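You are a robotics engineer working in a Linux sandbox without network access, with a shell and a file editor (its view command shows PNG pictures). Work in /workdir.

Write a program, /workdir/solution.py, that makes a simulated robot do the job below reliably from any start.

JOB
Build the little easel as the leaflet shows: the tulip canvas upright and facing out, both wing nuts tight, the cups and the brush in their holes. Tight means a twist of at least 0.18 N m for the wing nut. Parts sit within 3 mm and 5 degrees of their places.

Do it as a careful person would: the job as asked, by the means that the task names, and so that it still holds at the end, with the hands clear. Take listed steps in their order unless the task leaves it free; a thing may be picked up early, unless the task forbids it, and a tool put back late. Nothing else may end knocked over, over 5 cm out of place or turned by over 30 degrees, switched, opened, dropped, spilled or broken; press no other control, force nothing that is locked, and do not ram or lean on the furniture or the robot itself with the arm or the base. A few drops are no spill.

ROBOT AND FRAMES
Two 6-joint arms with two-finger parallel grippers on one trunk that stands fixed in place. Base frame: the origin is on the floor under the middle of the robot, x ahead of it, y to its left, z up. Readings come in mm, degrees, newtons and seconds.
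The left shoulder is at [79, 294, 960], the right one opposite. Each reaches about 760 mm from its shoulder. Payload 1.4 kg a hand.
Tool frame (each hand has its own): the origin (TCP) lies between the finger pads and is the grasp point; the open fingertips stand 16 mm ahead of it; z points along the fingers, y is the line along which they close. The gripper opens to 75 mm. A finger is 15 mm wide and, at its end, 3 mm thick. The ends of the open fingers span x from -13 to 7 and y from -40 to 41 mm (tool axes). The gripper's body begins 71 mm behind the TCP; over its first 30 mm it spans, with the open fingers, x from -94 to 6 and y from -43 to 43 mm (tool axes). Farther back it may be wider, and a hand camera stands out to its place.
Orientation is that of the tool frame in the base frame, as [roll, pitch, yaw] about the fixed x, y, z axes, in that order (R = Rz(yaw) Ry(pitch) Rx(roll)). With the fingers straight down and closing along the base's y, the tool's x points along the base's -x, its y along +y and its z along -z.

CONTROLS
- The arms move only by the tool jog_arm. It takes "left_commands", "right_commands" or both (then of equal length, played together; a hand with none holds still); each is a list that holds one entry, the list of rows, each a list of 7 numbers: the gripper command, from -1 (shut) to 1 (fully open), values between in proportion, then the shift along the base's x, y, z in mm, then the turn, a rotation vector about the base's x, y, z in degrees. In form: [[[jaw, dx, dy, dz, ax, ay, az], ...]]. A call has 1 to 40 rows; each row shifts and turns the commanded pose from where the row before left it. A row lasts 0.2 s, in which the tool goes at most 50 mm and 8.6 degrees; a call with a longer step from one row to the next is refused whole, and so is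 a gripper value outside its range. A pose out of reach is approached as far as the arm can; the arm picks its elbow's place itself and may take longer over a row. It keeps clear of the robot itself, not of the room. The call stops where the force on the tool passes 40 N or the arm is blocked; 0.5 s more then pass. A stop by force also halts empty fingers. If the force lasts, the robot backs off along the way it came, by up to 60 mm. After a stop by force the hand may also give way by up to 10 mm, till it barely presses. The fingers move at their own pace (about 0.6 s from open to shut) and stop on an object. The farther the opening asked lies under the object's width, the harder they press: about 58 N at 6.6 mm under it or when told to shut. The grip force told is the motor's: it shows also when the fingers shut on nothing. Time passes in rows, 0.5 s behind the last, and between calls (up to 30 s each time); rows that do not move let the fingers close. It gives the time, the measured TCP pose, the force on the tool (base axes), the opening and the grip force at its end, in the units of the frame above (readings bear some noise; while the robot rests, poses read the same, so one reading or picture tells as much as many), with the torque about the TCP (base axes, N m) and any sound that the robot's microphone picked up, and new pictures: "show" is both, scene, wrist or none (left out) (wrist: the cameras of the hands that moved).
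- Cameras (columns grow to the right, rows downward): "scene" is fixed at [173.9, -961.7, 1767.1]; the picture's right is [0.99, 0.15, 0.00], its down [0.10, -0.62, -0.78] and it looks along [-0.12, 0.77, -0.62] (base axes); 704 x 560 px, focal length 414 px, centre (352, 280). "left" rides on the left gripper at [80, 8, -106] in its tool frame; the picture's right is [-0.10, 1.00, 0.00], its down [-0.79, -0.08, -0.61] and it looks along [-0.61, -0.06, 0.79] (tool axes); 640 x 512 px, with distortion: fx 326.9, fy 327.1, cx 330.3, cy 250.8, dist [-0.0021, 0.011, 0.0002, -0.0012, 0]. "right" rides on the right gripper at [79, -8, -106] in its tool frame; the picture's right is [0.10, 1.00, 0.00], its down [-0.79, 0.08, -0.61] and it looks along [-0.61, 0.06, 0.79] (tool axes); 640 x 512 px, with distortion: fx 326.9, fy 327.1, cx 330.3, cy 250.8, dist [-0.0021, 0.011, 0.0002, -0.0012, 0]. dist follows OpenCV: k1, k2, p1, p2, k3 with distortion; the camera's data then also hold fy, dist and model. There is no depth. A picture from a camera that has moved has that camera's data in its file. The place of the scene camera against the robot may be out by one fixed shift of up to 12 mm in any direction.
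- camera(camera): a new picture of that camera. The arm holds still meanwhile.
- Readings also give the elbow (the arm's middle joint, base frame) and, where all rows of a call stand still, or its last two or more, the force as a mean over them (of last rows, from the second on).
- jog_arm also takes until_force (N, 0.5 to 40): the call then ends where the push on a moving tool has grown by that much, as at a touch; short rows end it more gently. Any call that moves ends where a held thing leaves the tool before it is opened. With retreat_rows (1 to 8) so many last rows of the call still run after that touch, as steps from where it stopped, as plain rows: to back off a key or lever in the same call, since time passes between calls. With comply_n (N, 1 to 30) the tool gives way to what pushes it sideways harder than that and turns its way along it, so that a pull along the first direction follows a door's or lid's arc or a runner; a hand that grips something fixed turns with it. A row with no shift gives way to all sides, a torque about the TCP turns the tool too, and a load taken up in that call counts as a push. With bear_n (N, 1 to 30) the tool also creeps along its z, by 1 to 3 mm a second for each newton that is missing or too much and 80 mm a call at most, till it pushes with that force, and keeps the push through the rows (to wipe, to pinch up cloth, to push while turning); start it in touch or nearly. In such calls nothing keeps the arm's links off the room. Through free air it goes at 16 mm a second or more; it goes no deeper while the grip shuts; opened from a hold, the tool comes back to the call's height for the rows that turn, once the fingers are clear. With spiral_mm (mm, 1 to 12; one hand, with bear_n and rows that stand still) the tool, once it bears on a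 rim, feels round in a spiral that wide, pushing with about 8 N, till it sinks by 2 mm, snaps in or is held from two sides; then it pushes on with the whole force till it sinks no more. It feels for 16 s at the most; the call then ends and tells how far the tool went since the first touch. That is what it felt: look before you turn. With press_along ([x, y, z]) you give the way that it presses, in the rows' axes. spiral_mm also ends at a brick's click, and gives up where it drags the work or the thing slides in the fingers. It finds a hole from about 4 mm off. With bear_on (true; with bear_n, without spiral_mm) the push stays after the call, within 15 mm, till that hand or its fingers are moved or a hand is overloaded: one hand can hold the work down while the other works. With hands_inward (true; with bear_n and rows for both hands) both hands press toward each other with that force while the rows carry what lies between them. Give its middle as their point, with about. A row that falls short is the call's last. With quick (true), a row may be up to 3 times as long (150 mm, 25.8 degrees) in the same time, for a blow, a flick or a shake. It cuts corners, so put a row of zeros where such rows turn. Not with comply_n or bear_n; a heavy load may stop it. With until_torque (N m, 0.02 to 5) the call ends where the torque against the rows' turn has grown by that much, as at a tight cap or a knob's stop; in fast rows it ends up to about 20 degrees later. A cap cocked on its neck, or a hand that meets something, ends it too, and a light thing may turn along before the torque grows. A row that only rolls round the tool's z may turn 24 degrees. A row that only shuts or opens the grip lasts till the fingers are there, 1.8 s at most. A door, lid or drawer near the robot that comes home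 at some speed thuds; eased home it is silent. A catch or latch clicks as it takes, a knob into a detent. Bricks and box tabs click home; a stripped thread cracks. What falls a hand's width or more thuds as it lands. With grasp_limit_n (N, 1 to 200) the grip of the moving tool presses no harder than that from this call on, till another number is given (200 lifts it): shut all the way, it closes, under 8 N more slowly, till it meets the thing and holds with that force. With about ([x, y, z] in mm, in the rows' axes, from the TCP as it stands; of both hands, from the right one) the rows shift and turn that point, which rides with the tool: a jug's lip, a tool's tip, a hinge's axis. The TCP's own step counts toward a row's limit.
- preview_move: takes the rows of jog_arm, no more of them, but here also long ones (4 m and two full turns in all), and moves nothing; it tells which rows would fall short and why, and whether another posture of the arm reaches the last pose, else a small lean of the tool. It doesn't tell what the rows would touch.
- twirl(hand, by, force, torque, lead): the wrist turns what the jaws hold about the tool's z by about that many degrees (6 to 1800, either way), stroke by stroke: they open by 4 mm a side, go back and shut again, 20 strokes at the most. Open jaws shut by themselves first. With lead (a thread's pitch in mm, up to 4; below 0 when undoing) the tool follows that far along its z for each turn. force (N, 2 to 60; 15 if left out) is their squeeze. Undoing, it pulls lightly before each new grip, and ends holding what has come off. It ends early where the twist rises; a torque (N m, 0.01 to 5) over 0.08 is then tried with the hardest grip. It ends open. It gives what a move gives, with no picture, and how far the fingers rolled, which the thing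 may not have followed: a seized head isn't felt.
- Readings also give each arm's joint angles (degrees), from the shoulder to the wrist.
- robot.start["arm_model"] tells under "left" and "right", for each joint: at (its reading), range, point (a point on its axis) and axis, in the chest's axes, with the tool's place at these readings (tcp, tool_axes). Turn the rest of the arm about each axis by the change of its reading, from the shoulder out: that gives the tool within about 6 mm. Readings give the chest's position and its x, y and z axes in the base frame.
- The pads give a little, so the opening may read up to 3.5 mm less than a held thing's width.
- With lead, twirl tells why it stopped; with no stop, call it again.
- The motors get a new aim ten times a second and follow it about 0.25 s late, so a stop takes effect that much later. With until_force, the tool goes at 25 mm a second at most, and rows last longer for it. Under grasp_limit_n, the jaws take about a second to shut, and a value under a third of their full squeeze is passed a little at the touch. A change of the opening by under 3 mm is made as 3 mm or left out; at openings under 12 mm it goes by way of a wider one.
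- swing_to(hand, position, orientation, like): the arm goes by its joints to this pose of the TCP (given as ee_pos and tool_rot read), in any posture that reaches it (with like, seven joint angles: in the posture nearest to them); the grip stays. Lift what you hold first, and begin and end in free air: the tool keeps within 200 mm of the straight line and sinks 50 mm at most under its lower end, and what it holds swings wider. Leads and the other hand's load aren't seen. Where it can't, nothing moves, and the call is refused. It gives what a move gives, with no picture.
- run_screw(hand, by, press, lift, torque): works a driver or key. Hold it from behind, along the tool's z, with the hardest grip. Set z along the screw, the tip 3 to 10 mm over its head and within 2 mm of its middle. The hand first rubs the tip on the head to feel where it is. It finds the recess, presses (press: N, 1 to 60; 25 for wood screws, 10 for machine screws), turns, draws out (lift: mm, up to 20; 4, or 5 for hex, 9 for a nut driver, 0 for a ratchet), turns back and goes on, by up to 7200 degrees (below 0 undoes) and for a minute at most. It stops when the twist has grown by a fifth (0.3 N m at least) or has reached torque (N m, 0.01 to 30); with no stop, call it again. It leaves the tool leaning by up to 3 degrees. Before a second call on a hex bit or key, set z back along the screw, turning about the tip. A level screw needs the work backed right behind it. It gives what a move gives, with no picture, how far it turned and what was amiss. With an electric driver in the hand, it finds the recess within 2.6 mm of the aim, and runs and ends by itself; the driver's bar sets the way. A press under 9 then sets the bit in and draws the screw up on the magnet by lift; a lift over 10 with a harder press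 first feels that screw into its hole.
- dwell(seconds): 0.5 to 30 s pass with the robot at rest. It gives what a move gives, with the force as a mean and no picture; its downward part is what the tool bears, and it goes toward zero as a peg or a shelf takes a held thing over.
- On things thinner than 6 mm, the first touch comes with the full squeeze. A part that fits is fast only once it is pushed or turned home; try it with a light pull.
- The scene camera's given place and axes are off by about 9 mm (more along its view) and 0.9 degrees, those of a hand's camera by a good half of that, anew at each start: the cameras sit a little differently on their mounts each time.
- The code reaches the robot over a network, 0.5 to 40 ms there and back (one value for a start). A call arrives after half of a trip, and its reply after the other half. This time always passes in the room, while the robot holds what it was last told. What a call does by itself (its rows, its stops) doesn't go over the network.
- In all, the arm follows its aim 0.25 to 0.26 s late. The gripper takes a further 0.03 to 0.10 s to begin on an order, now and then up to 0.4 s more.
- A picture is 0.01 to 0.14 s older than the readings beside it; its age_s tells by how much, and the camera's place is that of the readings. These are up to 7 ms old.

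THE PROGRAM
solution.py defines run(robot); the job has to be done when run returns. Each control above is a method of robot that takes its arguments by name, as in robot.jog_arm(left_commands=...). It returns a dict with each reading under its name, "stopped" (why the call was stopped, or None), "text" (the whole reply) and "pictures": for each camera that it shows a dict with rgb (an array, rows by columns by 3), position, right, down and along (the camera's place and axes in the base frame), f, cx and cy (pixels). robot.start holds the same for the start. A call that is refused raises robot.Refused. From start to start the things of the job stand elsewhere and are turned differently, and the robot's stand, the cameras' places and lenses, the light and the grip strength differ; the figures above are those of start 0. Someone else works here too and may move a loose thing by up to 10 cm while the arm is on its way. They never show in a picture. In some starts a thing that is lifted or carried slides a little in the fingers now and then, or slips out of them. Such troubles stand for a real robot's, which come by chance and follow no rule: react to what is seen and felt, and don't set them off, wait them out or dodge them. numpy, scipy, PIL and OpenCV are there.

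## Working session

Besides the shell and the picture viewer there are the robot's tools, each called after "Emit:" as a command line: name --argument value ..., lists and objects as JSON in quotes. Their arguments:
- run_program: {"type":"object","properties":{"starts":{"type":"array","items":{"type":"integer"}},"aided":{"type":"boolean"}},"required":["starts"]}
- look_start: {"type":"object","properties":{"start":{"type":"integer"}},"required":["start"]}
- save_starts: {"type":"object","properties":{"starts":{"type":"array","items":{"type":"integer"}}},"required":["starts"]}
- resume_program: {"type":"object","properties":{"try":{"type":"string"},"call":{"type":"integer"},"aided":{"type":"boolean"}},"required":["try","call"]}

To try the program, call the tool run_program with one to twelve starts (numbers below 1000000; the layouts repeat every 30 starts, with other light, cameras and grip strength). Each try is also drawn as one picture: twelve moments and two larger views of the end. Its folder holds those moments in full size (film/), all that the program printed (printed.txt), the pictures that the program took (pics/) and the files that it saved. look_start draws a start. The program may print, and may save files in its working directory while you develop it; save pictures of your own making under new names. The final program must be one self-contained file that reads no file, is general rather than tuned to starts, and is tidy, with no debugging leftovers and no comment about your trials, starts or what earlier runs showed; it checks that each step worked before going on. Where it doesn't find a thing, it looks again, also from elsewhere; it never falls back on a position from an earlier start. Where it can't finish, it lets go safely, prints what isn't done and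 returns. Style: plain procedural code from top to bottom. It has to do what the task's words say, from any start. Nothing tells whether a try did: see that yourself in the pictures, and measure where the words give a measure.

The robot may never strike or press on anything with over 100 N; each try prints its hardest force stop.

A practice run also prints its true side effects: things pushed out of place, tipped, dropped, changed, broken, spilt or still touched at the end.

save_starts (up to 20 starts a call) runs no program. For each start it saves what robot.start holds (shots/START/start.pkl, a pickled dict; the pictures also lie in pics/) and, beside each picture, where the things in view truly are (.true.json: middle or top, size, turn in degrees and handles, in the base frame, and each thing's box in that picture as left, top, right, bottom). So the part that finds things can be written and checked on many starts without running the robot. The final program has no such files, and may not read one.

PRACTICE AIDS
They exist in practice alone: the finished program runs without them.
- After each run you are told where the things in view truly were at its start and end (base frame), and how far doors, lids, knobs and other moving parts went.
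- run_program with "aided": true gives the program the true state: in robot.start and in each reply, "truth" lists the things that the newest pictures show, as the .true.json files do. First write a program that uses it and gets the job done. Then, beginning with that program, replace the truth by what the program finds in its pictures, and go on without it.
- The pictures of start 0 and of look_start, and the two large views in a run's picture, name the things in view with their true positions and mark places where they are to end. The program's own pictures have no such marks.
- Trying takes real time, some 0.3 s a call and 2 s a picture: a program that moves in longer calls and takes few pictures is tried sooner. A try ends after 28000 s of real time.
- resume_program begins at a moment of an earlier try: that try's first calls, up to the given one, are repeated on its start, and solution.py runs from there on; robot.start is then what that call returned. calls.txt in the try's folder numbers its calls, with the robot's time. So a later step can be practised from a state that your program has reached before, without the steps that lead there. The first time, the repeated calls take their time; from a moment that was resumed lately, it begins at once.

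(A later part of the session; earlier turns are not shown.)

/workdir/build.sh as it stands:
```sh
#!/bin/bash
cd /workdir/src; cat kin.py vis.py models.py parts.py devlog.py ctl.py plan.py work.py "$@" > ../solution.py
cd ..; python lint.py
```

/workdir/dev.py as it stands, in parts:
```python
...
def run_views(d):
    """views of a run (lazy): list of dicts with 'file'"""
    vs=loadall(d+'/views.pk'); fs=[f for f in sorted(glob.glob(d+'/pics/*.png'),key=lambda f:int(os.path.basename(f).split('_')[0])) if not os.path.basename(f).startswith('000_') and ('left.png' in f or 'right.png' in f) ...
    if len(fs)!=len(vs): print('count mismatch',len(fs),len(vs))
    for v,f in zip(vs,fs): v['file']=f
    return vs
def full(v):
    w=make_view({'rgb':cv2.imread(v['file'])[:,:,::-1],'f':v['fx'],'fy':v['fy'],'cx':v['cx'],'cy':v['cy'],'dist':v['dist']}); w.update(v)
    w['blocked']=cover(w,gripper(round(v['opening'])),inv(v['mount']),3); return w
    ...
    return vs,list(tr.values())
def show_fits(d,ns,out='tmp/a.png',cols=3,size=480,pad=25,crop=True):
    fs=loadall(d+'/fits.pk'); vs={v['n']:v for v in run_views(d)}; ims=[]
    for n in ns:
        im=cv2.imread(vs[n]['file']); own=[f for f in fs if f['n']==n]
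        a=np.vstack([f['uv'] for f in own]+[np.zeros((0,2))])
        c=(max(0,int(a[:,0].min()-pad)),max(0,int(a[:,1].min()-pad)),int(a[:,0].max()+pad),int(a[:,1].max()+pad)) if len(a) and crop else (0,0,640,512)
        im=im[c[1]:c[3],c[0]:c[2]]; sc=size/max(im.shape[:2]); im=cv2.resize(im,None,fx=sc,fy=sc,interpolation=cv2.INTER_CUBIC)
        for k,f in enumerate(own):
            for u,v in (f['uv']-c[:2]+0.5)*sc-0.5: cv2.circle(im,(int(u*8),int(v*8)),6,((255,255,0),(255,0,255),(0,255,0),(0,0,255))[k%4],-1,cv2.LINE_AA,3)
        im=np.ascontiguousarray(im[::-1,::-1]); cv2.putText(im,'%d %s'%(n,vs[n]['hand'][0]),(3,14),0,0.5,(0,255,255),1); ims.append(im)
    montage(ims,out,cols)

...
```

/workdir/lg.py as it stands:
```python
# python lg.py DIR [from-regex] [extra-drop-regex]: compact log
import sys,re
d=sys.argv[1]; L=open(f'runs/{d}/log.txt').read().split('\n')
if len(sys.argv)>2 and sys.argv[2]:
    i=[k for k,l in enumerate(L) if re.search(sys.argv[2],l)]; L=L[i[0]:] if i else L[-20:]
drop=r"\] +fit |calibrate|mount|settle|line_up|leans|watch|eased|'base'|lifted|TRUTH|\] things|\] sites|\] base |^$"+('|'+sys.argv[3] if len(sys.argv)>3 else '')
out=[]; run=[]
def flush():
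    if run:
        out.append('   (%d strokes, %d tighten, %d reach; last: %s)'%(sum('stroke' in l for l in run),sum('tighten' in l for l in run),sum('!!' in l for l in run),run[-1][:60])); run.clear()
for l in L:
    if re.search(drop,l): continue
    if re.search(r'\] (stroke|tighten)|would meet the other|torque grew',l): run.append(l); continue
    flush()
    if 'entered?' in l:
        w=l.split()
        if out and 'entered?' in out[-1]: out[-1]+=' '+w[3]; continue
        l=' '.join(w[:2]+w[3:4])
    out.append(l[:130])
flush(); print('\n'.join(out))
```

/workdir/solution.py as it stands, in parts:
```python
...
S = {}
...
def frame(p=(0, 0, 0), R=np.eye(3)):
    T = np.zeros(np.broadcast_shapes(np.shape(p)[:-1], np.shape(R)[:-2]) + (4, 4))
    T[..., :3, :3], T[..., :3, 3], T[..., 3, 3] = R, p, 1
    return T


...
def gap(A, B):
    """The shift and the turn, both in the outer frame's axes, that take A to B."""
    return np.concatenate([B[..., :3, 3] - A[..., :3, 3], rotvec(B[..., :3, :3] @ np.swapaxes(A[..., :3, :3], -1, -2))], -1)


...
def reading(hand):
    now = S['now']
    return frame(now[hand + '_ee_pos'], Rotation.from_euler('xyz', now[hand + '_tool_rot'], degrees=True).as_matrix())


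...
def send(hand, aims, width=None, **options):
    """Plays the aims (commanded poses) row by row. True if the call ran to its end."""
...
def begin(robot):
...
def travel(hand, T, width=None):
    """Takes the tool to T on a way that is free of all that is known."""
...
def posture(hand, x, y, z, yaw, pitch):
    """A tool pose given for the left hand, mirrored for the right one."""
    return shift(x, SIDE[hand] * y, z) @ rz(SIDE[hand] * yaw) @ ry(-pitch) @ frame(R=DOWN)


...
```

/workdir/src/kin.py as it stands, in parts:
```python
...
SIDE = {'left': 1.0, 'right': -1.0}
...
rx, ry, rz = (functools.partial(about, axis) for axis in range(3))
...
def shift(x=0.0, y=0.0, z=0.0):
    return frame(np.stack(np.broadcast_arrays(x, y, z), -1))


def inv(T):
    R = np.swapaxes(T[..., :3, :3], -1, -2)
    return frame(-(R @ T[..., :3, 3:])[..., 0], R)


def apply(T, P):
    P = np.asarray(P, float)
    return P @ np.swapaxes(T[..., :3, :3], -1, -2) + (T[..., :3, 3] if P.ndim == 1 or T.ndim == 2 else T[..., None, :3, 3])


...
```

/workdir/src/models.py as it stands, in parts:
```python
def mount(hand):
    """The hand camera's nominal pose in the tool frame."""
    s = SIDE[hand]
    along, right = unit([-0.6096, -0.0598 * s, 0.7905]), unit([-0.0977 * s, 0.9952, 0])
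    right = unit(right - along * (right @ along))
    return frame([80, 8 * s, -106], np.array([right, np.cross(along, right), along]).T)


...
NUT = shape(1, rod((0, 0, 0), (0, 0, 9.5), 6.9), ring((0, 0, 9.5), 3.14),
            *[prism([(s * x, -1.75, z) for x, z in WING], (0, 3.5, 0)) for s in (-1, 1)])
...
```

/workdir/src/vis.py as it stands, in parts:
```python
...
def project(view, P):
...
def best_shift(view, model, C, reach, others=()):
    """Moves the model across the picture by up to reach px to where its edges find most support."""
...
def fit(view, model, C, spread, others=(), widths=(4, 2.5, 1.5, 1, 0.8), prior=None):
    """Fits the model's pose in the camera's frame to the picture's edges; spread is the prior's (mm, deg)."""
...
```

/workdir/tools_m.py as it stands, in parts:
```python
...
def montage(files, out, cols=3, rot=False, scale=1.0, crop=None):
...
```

```bash
cd /workdir && cp solution.py tmp/solution_040.py && cat > src/t8.py <<'E'


def run(robot):
    begin(robot)
    hand = 'left'
    def probe(tag, T):
        offs = []
        for d in ((25, 0, 0), (-25, 0, 0), (0, 25, 0), (0, -25, 0), (0, 0, 25), (0, 0, -25)):
            send(hand, np.array([frame(d) @ S['aim'][hand], S['aim'][hand]]))
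            offs.append(gap(T, reading(hand)))
        print(tag, 'mean off', np.mean(offs, 0))
    def swing(T):
        t = S['now']['time']
        S['now'] = robot.swing_to(hand=hand, position=T[:3, 3].tolist(), orientation=Rotation.from_matrix(T[:3, :3]).as_euler('xyz', degrees=True).tolist(), like=S['now'][hand + '_joint angles'])
        print('swing', round(S['now']['time'] - t, 1), gap(T, reading(hand)), [l for l in S['now']['text'].split('\n') if not l.startswith(('left_', 'right_', 'chest', 'time'))])
        S['aim'][hand] = T
    T = posture(hand, 420, 330, 980, 0, 20)
    travel(hand, T); probe('plain', S['aim'][hand])
    for k in range(3):
        T = frame((0, 0, 0) if k == 0 else (6, -5, -8)) @ reading(hand)
        swing(T); probe('after swing', T)
    A = S['aim'][hand]
    send(hand, np.array([frame((0, 0, 20 * k)) @ A for k in range(1, 12)]))
    print(S['now']['text'].split('\n')[-1], gap(A, reading(hand)))
    send(hand, np.array([frame((0, 0, -20 * k)) @ S['aim'][hand] for k in range(1, 5)])); probe('after reach', S['aim'][hand])
    T = reading(hand); swing(T); probe('after swing', T)
E
./build.sh t8.py
```

```text
UNDEFINED centred in free_spots
UNDEFINED on_table in free_spots
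UNDEFINED on_table in pushes
```

Emit:
run_program --starts '[0]'

```text
start 0: the program ran to its end; ended at 42 s after 43 calls; force stops 0; side effects: none; picture: runs/041_start0/film.png
truly, at the start (base frame, mm): easel base middle [482.0, 7.0, 753.0], turned -89.0 degrees; canvas ledge middle [475.0, -245.0, 753.0], turned -88.0 degrees; tulip canvas middle [575.0, 260.0, 790.0], turned -90.0 degrees; canvas clamp middle [490.0, 239.0, 746.0], turned 73.0 degrees; easel crossbar middle [344.0, -123.0, 746.0], turned -68.0 degrees; red paintbrush middle [565.0, -180.0, 809.0], turned -90.0 degrees; easel upright middle [405.0, 288.0, 748.0], turned 90.0 degrees; ledge peg middle [503.0, 370.0, 747.0], turned 92.0 degrees; washer middle [565.0, -235.0, 757.0], turned -90.0 degrees; dipper cup middle [622.0, 44.0, 761.0], turned -170.0 degrees; easel upright middle [333.0, 310.0, 748.0], turned 87.0 degrees; ledge peg middle [616.0, -47.0, 747.0], turned 160.0 degrees; washer middle [565.0, -280.0, 757.0], turned -90.0 degrees; dipper cup middle [301.0, -260.0, 761.0], turned 176.0 degrees; wing nut middle [303.0, 11.0, 748.0], turned 142.0 degrees; wing nut middle [633.0, -249.0, 748.0], turned -74.0 degrees
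truly, at the end (base frame, mm): easel base middle [482.0, 7.0, 753.0], turned -89.0 degrees; canvas ledge middle [475.0, -245.0, 753.0], turned -88.0 degrees; tulip canvas middle [575.0, 260.0, 790.0], turned -90.0 degrees; canvas clamp middle [490.0, 239.0, 746.0], turned 73.0 degrees; easel crossbar middle [344.0, -123.0, 746.0], turned -68.0 degrees; red paintbrush middle [565.0, -180.0, 809.0], turned -90.0 degrees; easel upright middle [405.0, 288.0, 748.0], turned 90.0 degrees; ledge peg middle [503.0, 370.0, 747.0], turned 92.0 degrees; washer middle [565.0, -235.0, 757.0], turned -90.0 degrees; dipper cup middle [622.0, 44.0, 761.0], turned -170.0 degrees; easel upright middle [333.0, 310.0, 748.0], turned 87.0 degrees; ledge peg middle [616.0, -47.0, 747.0], turned 160.0 degrees; washer middle [565.0, -280.0, 757.0], turned -90.0 degrees; dipper cup middle [301.0, -260.0, 761.0], turned 176.0 degrees; wing nut middle [303.0, 11.0, 748.0], turned 142.0 degrees; wing nut middle [633.0, -249.0, 748.0], turned -74.0 degrees
plain mean off [ 0.01  0.39 -0.72 -0.07  0.06 -0.19]
swing 0.7 [-0.5 -1.2 -0.8  0.   0.2 -0.2] []
after swing mean off [-0.2  -0.42 -0.7   0.09  0.08 -0.07]
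swing 0.8 [ 0.2   0.3   2.   -0.19 -0.2  -0.17] []
after swing mean off [-0.02  0.52 -0.18 -0.16  0.07 -0.06]
swing 0.7 [-0.1   0.3   1.8  -0.09 -0.3  -0.13] []
after swing mean off [ 0.32  0.2  -0.53 -0.05 -0.03 -0.12]
chest axes: [[1.0, 0.0, 0.0], [0.0, 1.0, 0.0], [0.0, 0.0, 1.0]] [  4.     0.9  137.6    0.18  -1.4   -0.03]
after reach mean off [-4.07 -0.5  -2.08 -0.1   1.3   0.01]
swing 0.7 [-0.1  0.3  0.2 -0.  -0.1  0.1] []
after swing mean off [-0.2   0.32 -0.53 -0.05  0.08  0.07]
```

```bash
cd /workdir && export OMP_NUM_THREADS=1 && python lg.py 040_start10 "locate nut 1" | cut -c1-140; python - <<'E'
exec(open('dev.py').read())
ims=[]
for v in run_views('runs/040_start10'):
    for t in v['truth'] or []:
        if 'nut' in t['name'] and t['centre'][0]<220:
            uv=project(v,apply(inv(v['pose']),np.array([t['centre']],float)))[0]; print(v['n'],t['centre'],uv.round(0),v['pose'][:3,3].round(0))
            im=cv2.imread(v['file']); u,w=np.clip(uv.astype(int),[70,70],[570,442]); im=cv2.resize(im[w-70:w+70,u-70:u+70],None,fx=2,fy=2); cv2.putText(im,str(v['n']),(3,14),0,0.5,(0,255,255),1); ims.append(im)
montage(ims,'tmp/a.png',4)
E
```

```text
[44] locate nut 1 [0.63 0.84] [0.62 0.84] [0.31 0.76] [0.27 0.76]
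[44] locate nut 2 [0.31 0.76] [0.27 0.76]
[44] locate nut 2 [0.31 0.76] [0.27 0.76]
[46] locate nut 2 [0.46 0.87] [0.44 0.87] [0.24 0.56] [0.15 0.56]
[49] locate nut 2 [0.46 0.87] [0.44 0.87]
[51] locate nut 2 [0.46 0.87] [0.44 0.87]
[54] locate nut 2 [0.46 0.87] [0.44 0.87]
[57] locate nut 2 [0.46 0.87] [0.44 0.87]
[60] locate nut 2 [0.46 0.87] [0.44 0.87] [0.24 0.56] [0.24 0.56]
[63] locate nut 2 [0.46 0.87] [0.44 0.87]
[65] locate nut 2 [0.46 0.87] [0.44 0.87]
[67] locate nut 2 [0.46 0.87] [0.44 0.87]
[70] locate nut 2 [0.46 0.87] [0.44 0.87]
[72] locate nut 2 [0.46 0.87] [0.44 0.87]
[74] locate nut 2 [0.46 0.8 ] [0.44 0.8 ]
[77] locate nut 2 [0.46 0.8 ] [0.44 0.8 ]
[81] END 0 238.3 88.86
14 [194.0, 53.0, 748.0] [12.  0.] [ 213.  333. 1113.]
16 [170.0, 121.0, 748.0] [233. 187.] [ 301.  289. 1103.]
16 [194.0, 53.0, 748.0] [265. 233.] [ 301.  289. 1103.]
18 [170.0, 121.0, 748.0] [118. -47.] [ 310.  234. 1072.]
18 [194.0, 53.0, 748.0] [180.  51.] [ 310.  234. 1072.]
22 [194.0, 53.0, 748.0] [231.  -1.] [ 229.  132. 1103.]
25 [194.0, 53.0, 748.0] [ 2000. -1056.] [ 162. -438. 1090.]
27 [194.0, 53.0, 748.0] [ 1993. -1048.] [ 162. -438. 1090.]
29 [194.0, 53.0, 748.0] [ 1994. -1049.] [ 162. -438. 1090.]
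31 [194.0, 53.0, 748.0] [424. 364.] [ 232. -517. 1093.]
33 [194.0, 53.0, 748.0] [ 2597. -1415.] [ 285. -369. 1080.]
35 [194.0, 53.0, 748.0] [792.  -3.] [ 223. -339. 1104.]
37 [170.0, 121.0, 748.0] [387. 317.] [ 309. -279. 1094.]
37 [194.0, 53.0, 748.0] [381. 286.] [ 309. -279. 1094.]
39 [170.0, 121.0, 748.0] [466. 173.] [ 319. -221. 1067.]
39 [194.0, 53.0, 748.0] [462. 133.] [ 319. -221. 1067.]
41 [194.0, 53.0, 748.0] [ 972. -568.] [ 290. -148. 1081.]
43 [170.0, 121.0, 748.0] [613.  59.] [ 240. -136. 1094.]
43 [194.0, 53.0, 748.0] [538.  50.] [ 240. -136. 1094.]
46 [170.0, 121.0, 748.0] [395. 111.] [175.  79. 973.]
46 [194.0, 53.0, 748.0] [280. 103.] [175.  79. 973.]
49 [170.0, 121.0, 748.0] [-115824.  -64846.] [442. 174. 875.]
49 [194.0, 53.0, 748.0] [-146826.  -51341.] [442. 174. 875.]
51 [170.0, 121.0, 748.0] [-164.  518.] [510. 677. 946.]
51 [194.0, 53.0, 748.0] [-78. 507.] [510. 677. 946.]
67 [194.0, 53.0, 748.0] [  8. 280.] [581. 130. 833.]
70 [194.0, 53.0, 748.0] [520. 422.] [603. -65. 935.]
72 [194.0, 53.0, 748.0] [626. 532.] [ 583. -584.  932.]
74 [170.0, 121.0, 748.0] [615. 218.] [527. -10. 837.]
74 [194.0, 53.0, 748.0] [730. 214.] [527. -10. 837.]
77 [170.0, 121.0, 748.0] [  7618. -35764.] [ 220. -169.  843.]
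79 [170.0, 121.0, 748.0] [-80760. -47722.] [370. 134. 824.]
```

View /workdir/tmp/a.png

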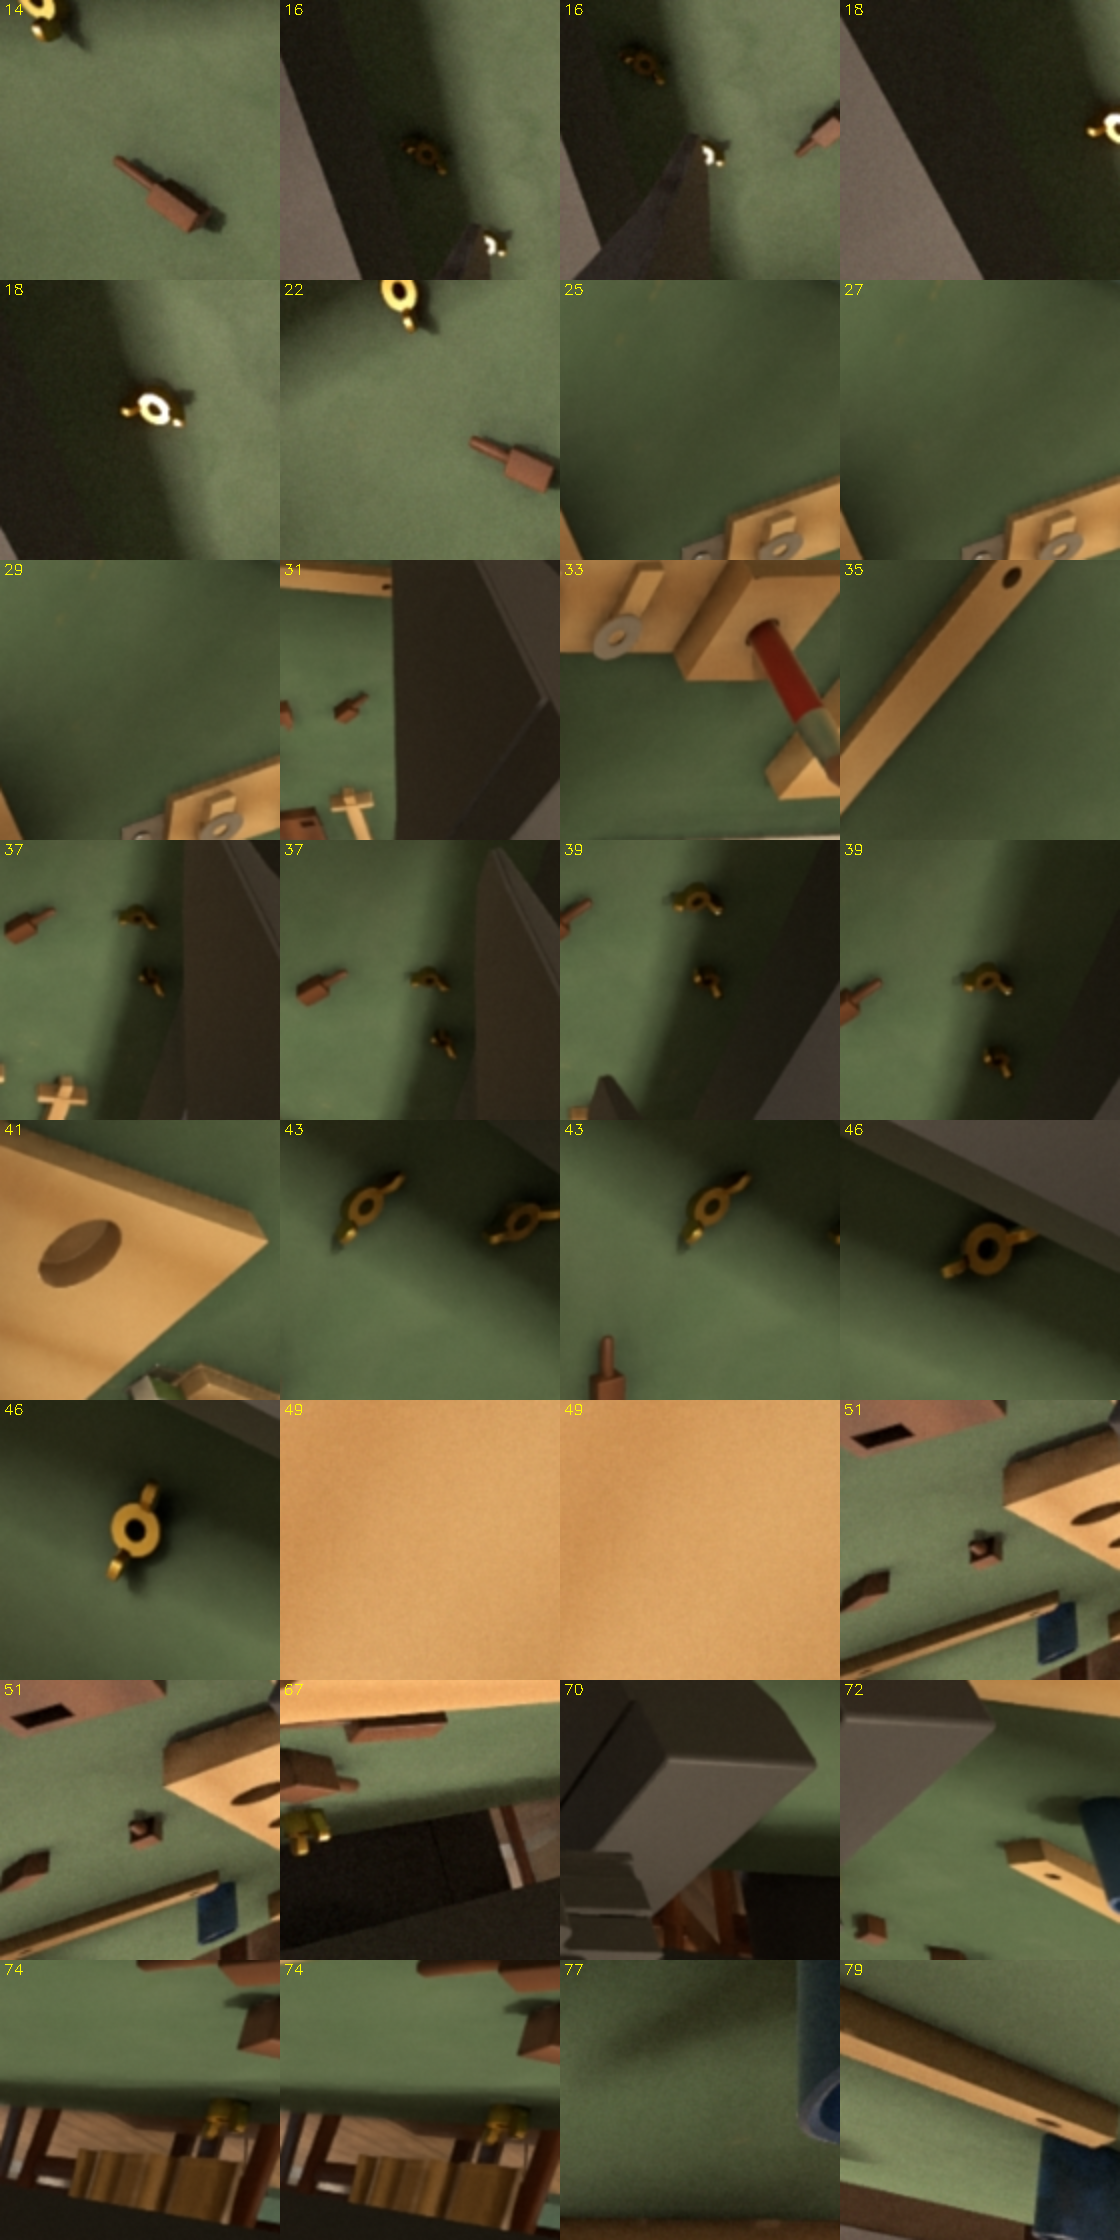

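```bash
cd /workdir && sed -n '/^def make_view/,$p' src/vis.py | sed -n 1,175p
```

```text
def make_view(picture):
    rgb = np.asarray(picture['rgb'])
    light = (cv2.GaussianBlur(np.float32(rgb), (0, 0), 0.7) / 255) ** GAMMA
    level = cv2.GaussianBlur(light.mean(2), (0, 0), 2.5)[..., None] + 0.16 ** GAMMA
    gx = cv2.Scharr(light, -1, 1, 0) / 32 / level / GAMMA
    gy = cv2.Scharr(light, -1, 0, 1) / 32 / level / GAMMA
    return {'rgb': rgb, 'gx': gx, 'gy': gy, 'fx': picture['f'], 'fy': picture.get('fy', picture['f']),
            'cx': picture['cx'], 'cy': picture['cy'], 'dist': picture.get('dist', np.zeros(5)),
            'blocked': np.zeros(rgb.shape[:2], np.uint8)}


def contour(view, model, C, others=()):
    """The model's visible edge points and tangents (model frame) for its pose C in the camera's frame."""
    eye = inv(C)[:3, 3]
    points, tangents, ids = [model['points']], [model['tangents']], [model['ids']]
    for k, (a, b, radius) in enumerate(model['rods']):
        axis, length = unit(b - a), np.linalg.norm(b - a)
        away = (eye - a) - axis * ((eye - a) @ axis)
        c = min(radius / (np.linalg.norm(away) + 1e-9), 1)
        t = np.linspace(1, length - 1, int(np.clip(length / model['step'], 5, 30)))[:, None]
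        for sign in (-1, 1):
            points.append(a + t * axis + radius * (c * unit(away) + sign * np.sqrt(1 - c * c) * np.cross(axis, unit(away))))
            tangents.append(axis + 0 * t)
            ids.append(np.full(len(t), 1000 + 2 * k + (sign > 0)))
    points, tangents, ids = np.vstack(points), np.vstack(tangents), np.concatenate(ids)
    P = apply(C, points)
    uv = project(view, P)
    height, width = view['blocked'].shape
    keep = (P[:, 2] > 20) & (uv > 4).all(1) & (uv < [width - 5, height - 5]).all(1)
    keep &= np.linalg.norm(np.cross(tangents, unit(points - eye)), axis=1) > 0.2
    keep[keep] = ~hidden(points[keep], eye, model['solids'], -0.15)
    for other, D in others:
        back = inv(D)
        keep[keep] = ~hidden(apply(back, P[keep]), back[:3, 3], other['solids'], other.get('margin', -0.15))
    keep[keep] = view['blocked'][uv[keep, 1].astype(int), uv[keep, 0].astype(int)] == 0
    return points[keep], tangents[keep], ids[keep]


def image_edges(view, C, points, tangents):
    uv = project(view, apply(C, points))
    along = unit(project(view, apply(C, points + 0.2 * tangents)) - uv)
    return uv, np.stack([-along[:, 1], along[:, 0]], 1)


def strength(view, uv, normal):
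    gx, gy = sample(view['gx'], uv), sample(view['gy'], uv)
    nx, ny = np.float32(normal[..., :1]), np.float32(normal[..., 1:])
    return [np.sqrt(np.einsum('...k,...k', part, part) / 3) for part in (gx * nx + gy * ny, gy * nx - gx * ny)]


def find_edges(view, uv, normal, reach):
    """For each point the offsets (px) and weights of the picture's edges along its normal."""
    s = np.arange(-reach - 1, reach + 1.01, 1.0)
    across, along = strength(view, uv[:, None] + s[:, None] * normal[:, None], normal[:, None])
    a, b, c = across[:, :-2], across[:, 1:-1], across[:, 2:]
    peak = (b > a) & (b >= c) & (b > 1.5 * along[:, 1:-1])
    offsets = s[1:-1] + np.clip(0.5 * (a - c) / np.minimum(a - 2 * b + c, -1e-9), -0.5, 0.5)
    return offsets, peak * np.clip((b - 0.012) / 0.07, 0, 1)


def slope(view, C, points, normal):
    """How the points' offsets along their normals change with a shift (mm) and turn (deg) in the model's frame."""
    P = apply(C, points)
    gx, gy = view['fx'] * normal[:, 0] / P[:, 2], view['fy'] * normal[:, 1] / P[:, 2]
    g = np.stack([gx, gy, -(gx * P[:, 0] + gy * P[:, 1]) / P[:, 2]], 1) @ C[:3, :3]
    return np.hstack([g, np.radians(np.cross(points, g))])


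def best_shift(view, model, C, reach, others=()):
    """Moves the model across the picture by up to reach px to where its edges find most support."""
    points, tangents, _ = contour(view, model, C, others)
    if len(points) < 8:
        return C
    pick = slice(None, None, max(1, len(points) // 150))
    uv, normal = image_edges(view, C, points[pick], tangents[pick])
    s = np.arange(-reach, reach + 0.1, 1.5)
    shifts = np.stack(np.meshgrid(s, s), -1).reshape(-1, 2)
    across, along = strength(view, uv + shifts[:, None], normal)
    score = np.clip(across - along, 0, 0.1).mean(1) * (1 - 0.15 * (shifts ** 2).sum(1) / reach ** 2)
    du, dv = shifts[score.argmax()]
    middle = apply(C, points.mean(0))
    goal = middle + np.array([du / view['fx'], dv / view['fy'], 0]) * middle[2]
    axis = np.cross(unit(middle), unit(goal))
    return frame(R=rot(np.degrees(axis))) @ C


def fit(view, model, C, spread, others=(), widths=(4, 2.5, 1.5, 1, 0.8), prior=None):
    """Fits the model's pose in the camera's frame to the picture's edges; spread is the prior's (mm, deg)."""
    prior = C if prior is None else prior
    hold = np.diag(1 / np.square(spread)) if np.ndim(spread) == 1 else spread
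    result = {'C': C, 'support': 0.0, 'count': 0, 'info': np.zeros((6, 6))}
    for width in widths:
        points, tangents, ids = contour(view, model, C, others)
        if len(points) < 8:
            return result
        uv, normal = image_edges(view, C, points, tangents)
        offsets, weights = find_edges(view, uv, normal, int(2.5 * width + 1))
        J = slope(view, C, points, normal)
        away = untwist(inv(prior) @ C)
        x = np.zeros(6)
        for _ in range(4):
            w = weights * np.exp(-0.5 * ((offsets - (J @ x)[:, None]) / width) ** 2)
            total = w.sum(1)
            goal = (w * offsets).sum(1) / (total + 1e-9)
            trust = total / (total + 0.3)
            info = (J * trust[:, None]).T @ J / 2.0
            x = np.linalg.solve(info + hold, J.T @ (trust * goal) / 2.0 - hold @ away)
        C = C @ twist(x)
    near = (np.minimum(2 * weights, 1) * (np.abs(offsets - (J @ x)[:, None]) < 1.3)).max(1)
    return {'C': C, 'support': near.mean(), 'count': len(points), 'info': info,
            'ids': ids, 'miss': goal - J @ x, 'trust': trust, 'J': J, 'points': points}


def cover(view, model, C, grow=0, mask=None):
    """The picture's pixels that the model's bodies cover."""
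    mask = np.zeros(view['blocked'].shape, np.uint8) if mask is None else mask
    own = np.zeros_like(mask)
    for body in model['solids']:
        P = apply(C, body['corners'])
        if P[:, 2].min() > 5:
            uv = np.clip(project(view, P), -2000, 2500)
            cv2.fillConvexPoly(own, cv2.convexHull(np.round(uv * 4).astype(np.int32)), 1, shift=2)
    if grow:
        kernel = cv2.getStructuringElement(cv2.MORPH_ELLIPSE, (2 * abs(grow) + 1,) * 2)
        own = cv2.dilate(own, kernel) if grow > 0 else cv2.erode(own, kernel)
    return mask | own


def fit_views(items, C, spread, widths=(3, 2, 1.5, 1, 0.8)):
    """Fits one pose to several (view, model) pairs."""
    prior, hold = C, np.diag(1 / np.square(spread))
    for width in widths:
        results = [fit(view, model, C, spread, widths=(width,)) for view, model in items]
        info = sum(r['info'] for r in results)
        pull = sum((r['info'] + hold) @ untwist(inv(C) @ r['C']) for r in results)
        C = C @ twist(np.linalg.solve(info + hold, pull - hold @ untwist(inv(prior) @ C)))
    return C, np.mean([r['support'] for r in results])


def find_mount(hand, views):
    """Where the hand's camera truly sits, from the fingers' outline at several openings."""
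    C = inv(mount(hand))
    across, deep = np.arange(-11, 11.1, 1.0), np.arange(-21, 21.1, 1.5)
    shifts = np.stack(np.meshgrid(across, across, deep), -1).reshape(-1, 3)
    items = [(view, finger_edges(hand, view['opening'])) for view in views]
    score = 0
    for view, model in items:
        points, tangents = model['points'][::4], model['tangents'][::4]
        normal = image_edges(view, C, points, tangents)[1]
        a, b = strength(view, project(view, apply(C, points) + shifts[:, None]), normal)
        score = score + np.clip(a - b, 0, 0.15).mean(1)
    C, support = fit_views(items, frame(shifts[score.argmax()]) @ C, [3, 3, 3, 0.5, 0.5, 0.5])
    return inv(C), support
```

```bash
cd /workdir && export OMP_NUM_THREADS=1 && cat > tmp/d1.py <<'E'
exec(open('dev.py').read())
src=open('src/vis.py').read(); body=src[src.index('def make_view'):src.index('def contour')]
begin_S=dict(mount={h:mount(h) for h in SIDE}); S.update(begin_S)
vs={v['n']:v for v in run_views('runs/040_start10')}
for floor in (0.16,0.12,0.09,0.06):
    exec(body.replace('0.16',str(floor)))
    out=[];bg=[]
    for n in (16,37,39,43,46):
        v=vs[n]; w=full(v); t=[t for t in v['truth'] if 'nut' in t['name'] and t['centre'][0]<180][0]
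        P=shift(*t['centre'][:2],740)@rz(t['yaw'])
        rs=[fit(w,NUT,best_shift(w,NUT,inv(v['pose'])@P@rz(a),9),[4,4,1,.3,.3,5]) for a in (0,90)]
        out.append(max(r['support'] for r in rs))
        bg.append(max(fit(w,NUT,best_shift(w,NUT,inv(v['pose'])@shift(y=y)@P,9),[4,4,1,.3,.3,5])['support'] for y in (-35,35,70)))
    print(floor,np.round(out,2),np.round(bg,2))
E
python tmp/d1.py; sed -n '/^def full/,/^def rd/p' dev.py
```

```text
0.16 [0.49 0.3  0.49 0.35 0.69] [0.33 0.44 0.24 0.14 0.14]
0.12 [0.53 0.38 0.54 0.39 0.7 ] [0.37 0.44 0.52 0.22 0.14]
0.09 [0.3  0.46 0.58 0.43 0.72] [0.36 0.42 0.44 0.24 0.15]
0.06 [0.25 0.62 0.6  0.46 0.74] [0.36 0.38 0.37 0.3  0.17]
def full(v):
    w=make_view({'rgb':cv2.imread(v['file'])[:,:,::-1],'f':v['fx'],'fy':v['fy'],'cx':v['cx'],'cy':v['cy'],'dist':v['dist']}); w.update(v)
    w['blocked']=cover(w,gripper(round(v['opening'])),inv(v['mount']),3); return w
def rd(r,h): return frame(r[h+'_ee_pos'],Rotation.from_euler('xyz',r[h+'_tool_rot'],degrees=True).as_matrix())
```

```bash
cd /workdir && cat tmp/ed1.py && head -16 src/kin.py && sed -n 13,60p fake.py | cut -c1-220
```

```text
import re
def sub(path, old, new, count=1):
    s=open(path).read()
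    assert s.count(old)>=1, (path, old[:60])
    assert count!=1 or s.count(old)==1, ('many', path, old[:60])
    open(path,'w').write(s.replace(old,new))
def cut(path, start, end, new=''):
    s=open(path).read(); i=s.index(start); j=s.index(end,i) if end else len(s)
    open(path,'w').write(s[:i]+new+s[j:])
W,J,F,C,P='src/work.py','src/job.py','src/find.py','src/ctl.py','src/plan.py'
import contextlib
import functools
import itertools

import cv2
import numpy as np
from scipy.spatial import ConvexHull
from scipy.spatial.transform import Rotation

GAMMA = 2.2
TABLE = 740.0
UP = np.array([0.0, 0.0, 1.0])
DOWN = np.diag([-1.0, 1.0, -1.0])
SIDE = {'left': 1.0, 'right': -1.0}
OTHER = {'left': 'right', 'right': 'left'}
Q_LOW = np.array([-148.0, -88.0, 2.0, -88.0, 2.0, -118.0])
def log_truth(*a): pass
def checkpoint(**k): pass
class Fake:
    def __init__(s,now): s.now=dict(now,stopped=None,text=''); s.start=s.now; s.width=0
    def jog_arm(s,**kw):
        s.now=dict(s.now)
        for h in SIDE:
            if h+'_commands' not in kw: continue
            T=S['aim'][h].copy()
            for r in kw[h+'_commands'][0]:
                assert norm(np.array(r[1:4]))<=50 and norm(np.array(r[4:]))<=8.6,r
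                T=frame(T[:3,3]+r[1:4],rot(r[4:])@T[:3,:3]); s.now['time']+=.2
            s.now[h+'_ee_pos']=T[:3,3].tolist(); s.now[h+'_tool_rot']=Rotation.from_matrix(T[:3,:3]).as_euler('xyz',degrees=True).tolist()
            s.now[h+'_opening']=max((r[0]+1)*37.5,s.width if r[0]==-1 else 0); s.now['time']+=.5
        return s.now
def look(hand):
    D['v']+=1; q=angles(hand); return dict(S['blank'][hand],hand=hand,q=q,opening=opening(hand),pose=camera_pose(hand,q),n=0)
def sight(view,name,*a,**k):
    S['robot'].width=KINDS[S['things'][name]['kind']]['grips'][0]['width']-.7; return dict(support=1,count=200,pose=S['things'][name]['pose'])
def sight_held(view,*a,**k): return dict(support=1,count=200,pose=S['held']['pose'])
def line_up(step,hands): D['v']+=len(hands); return 2
def resume(path):
    e=restore(None,path); S['robot']=Fake(S['now']); S['now']=S['robot'].now; return e

TRUE={'easel base':('base',(0,0,-13)),'easel upright':('upright',(0,0,82.5)),'ledge peg':('peg',(0,-1,0)),'canvas ledge':('ledge',(0,-10.25,13)),'tulip canvas':('canvas',(0,0,45)),
'canvas clamp':('clamp',(0,-14.6,6)),'easel crossbar':('crossbar',(0,0,6)),'washer':('washer',(0,0,1)),'wing nut':('nut',(0,0,8)),'dipper cup':('cup',(0,0,21)),'red paintbrush':('brush',(0,0,65))}
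def things_from_truth(tr):
    out={}
    for t in tr:
        if t['name'] not in TRUE: continue
        kind,c=TRUE[t['name']]; P=shift(*t['centre'])@rz(t['yaw'])@(ry(90) if kind=='upright' else np.eye(4))@inv(frame(c))
        name=kind if kind not in('upright','peg','washer','nut','cup') else kind+(' 2' if kind+' 1' in out else ' 1')
        out[name]=dict(kind=kind,model=KINDS[kind]['model'],pose=P)
    b,c=out['brush']['pose'][:3,3],out['canvas']['pose'][:3,3]
    out['rack']=dict(kind='rack',model=RACK,pose=shift(b[0],b[1],TABLE)); out['stand']=dict(kind='stand',model=STAND,pose=shift(c[0],c[1],TABLE)@rz(-90))
    out['leaflet']=dict(kind='leaflet',model=shape(10,block(-5,100,-230,230,0,80),block(40,200,-230,230,80,170),block(90,200,-230,230,170,270)),pose=shift(b[0]+105,b[1]+230,TABLE))
    S['table']=(b[0]-348,b[1]-400,b[1]+800)
    return out
SURVEY = [(400, 370, 1020, 5, 25), (300, 330, 1000, 0, 0), (300, 200, 990, -90, 0), (330, 110, 1000, -80, 22), (400, 110, 1020, -15, 25), (310, 100, 990, -20, 0)]
```

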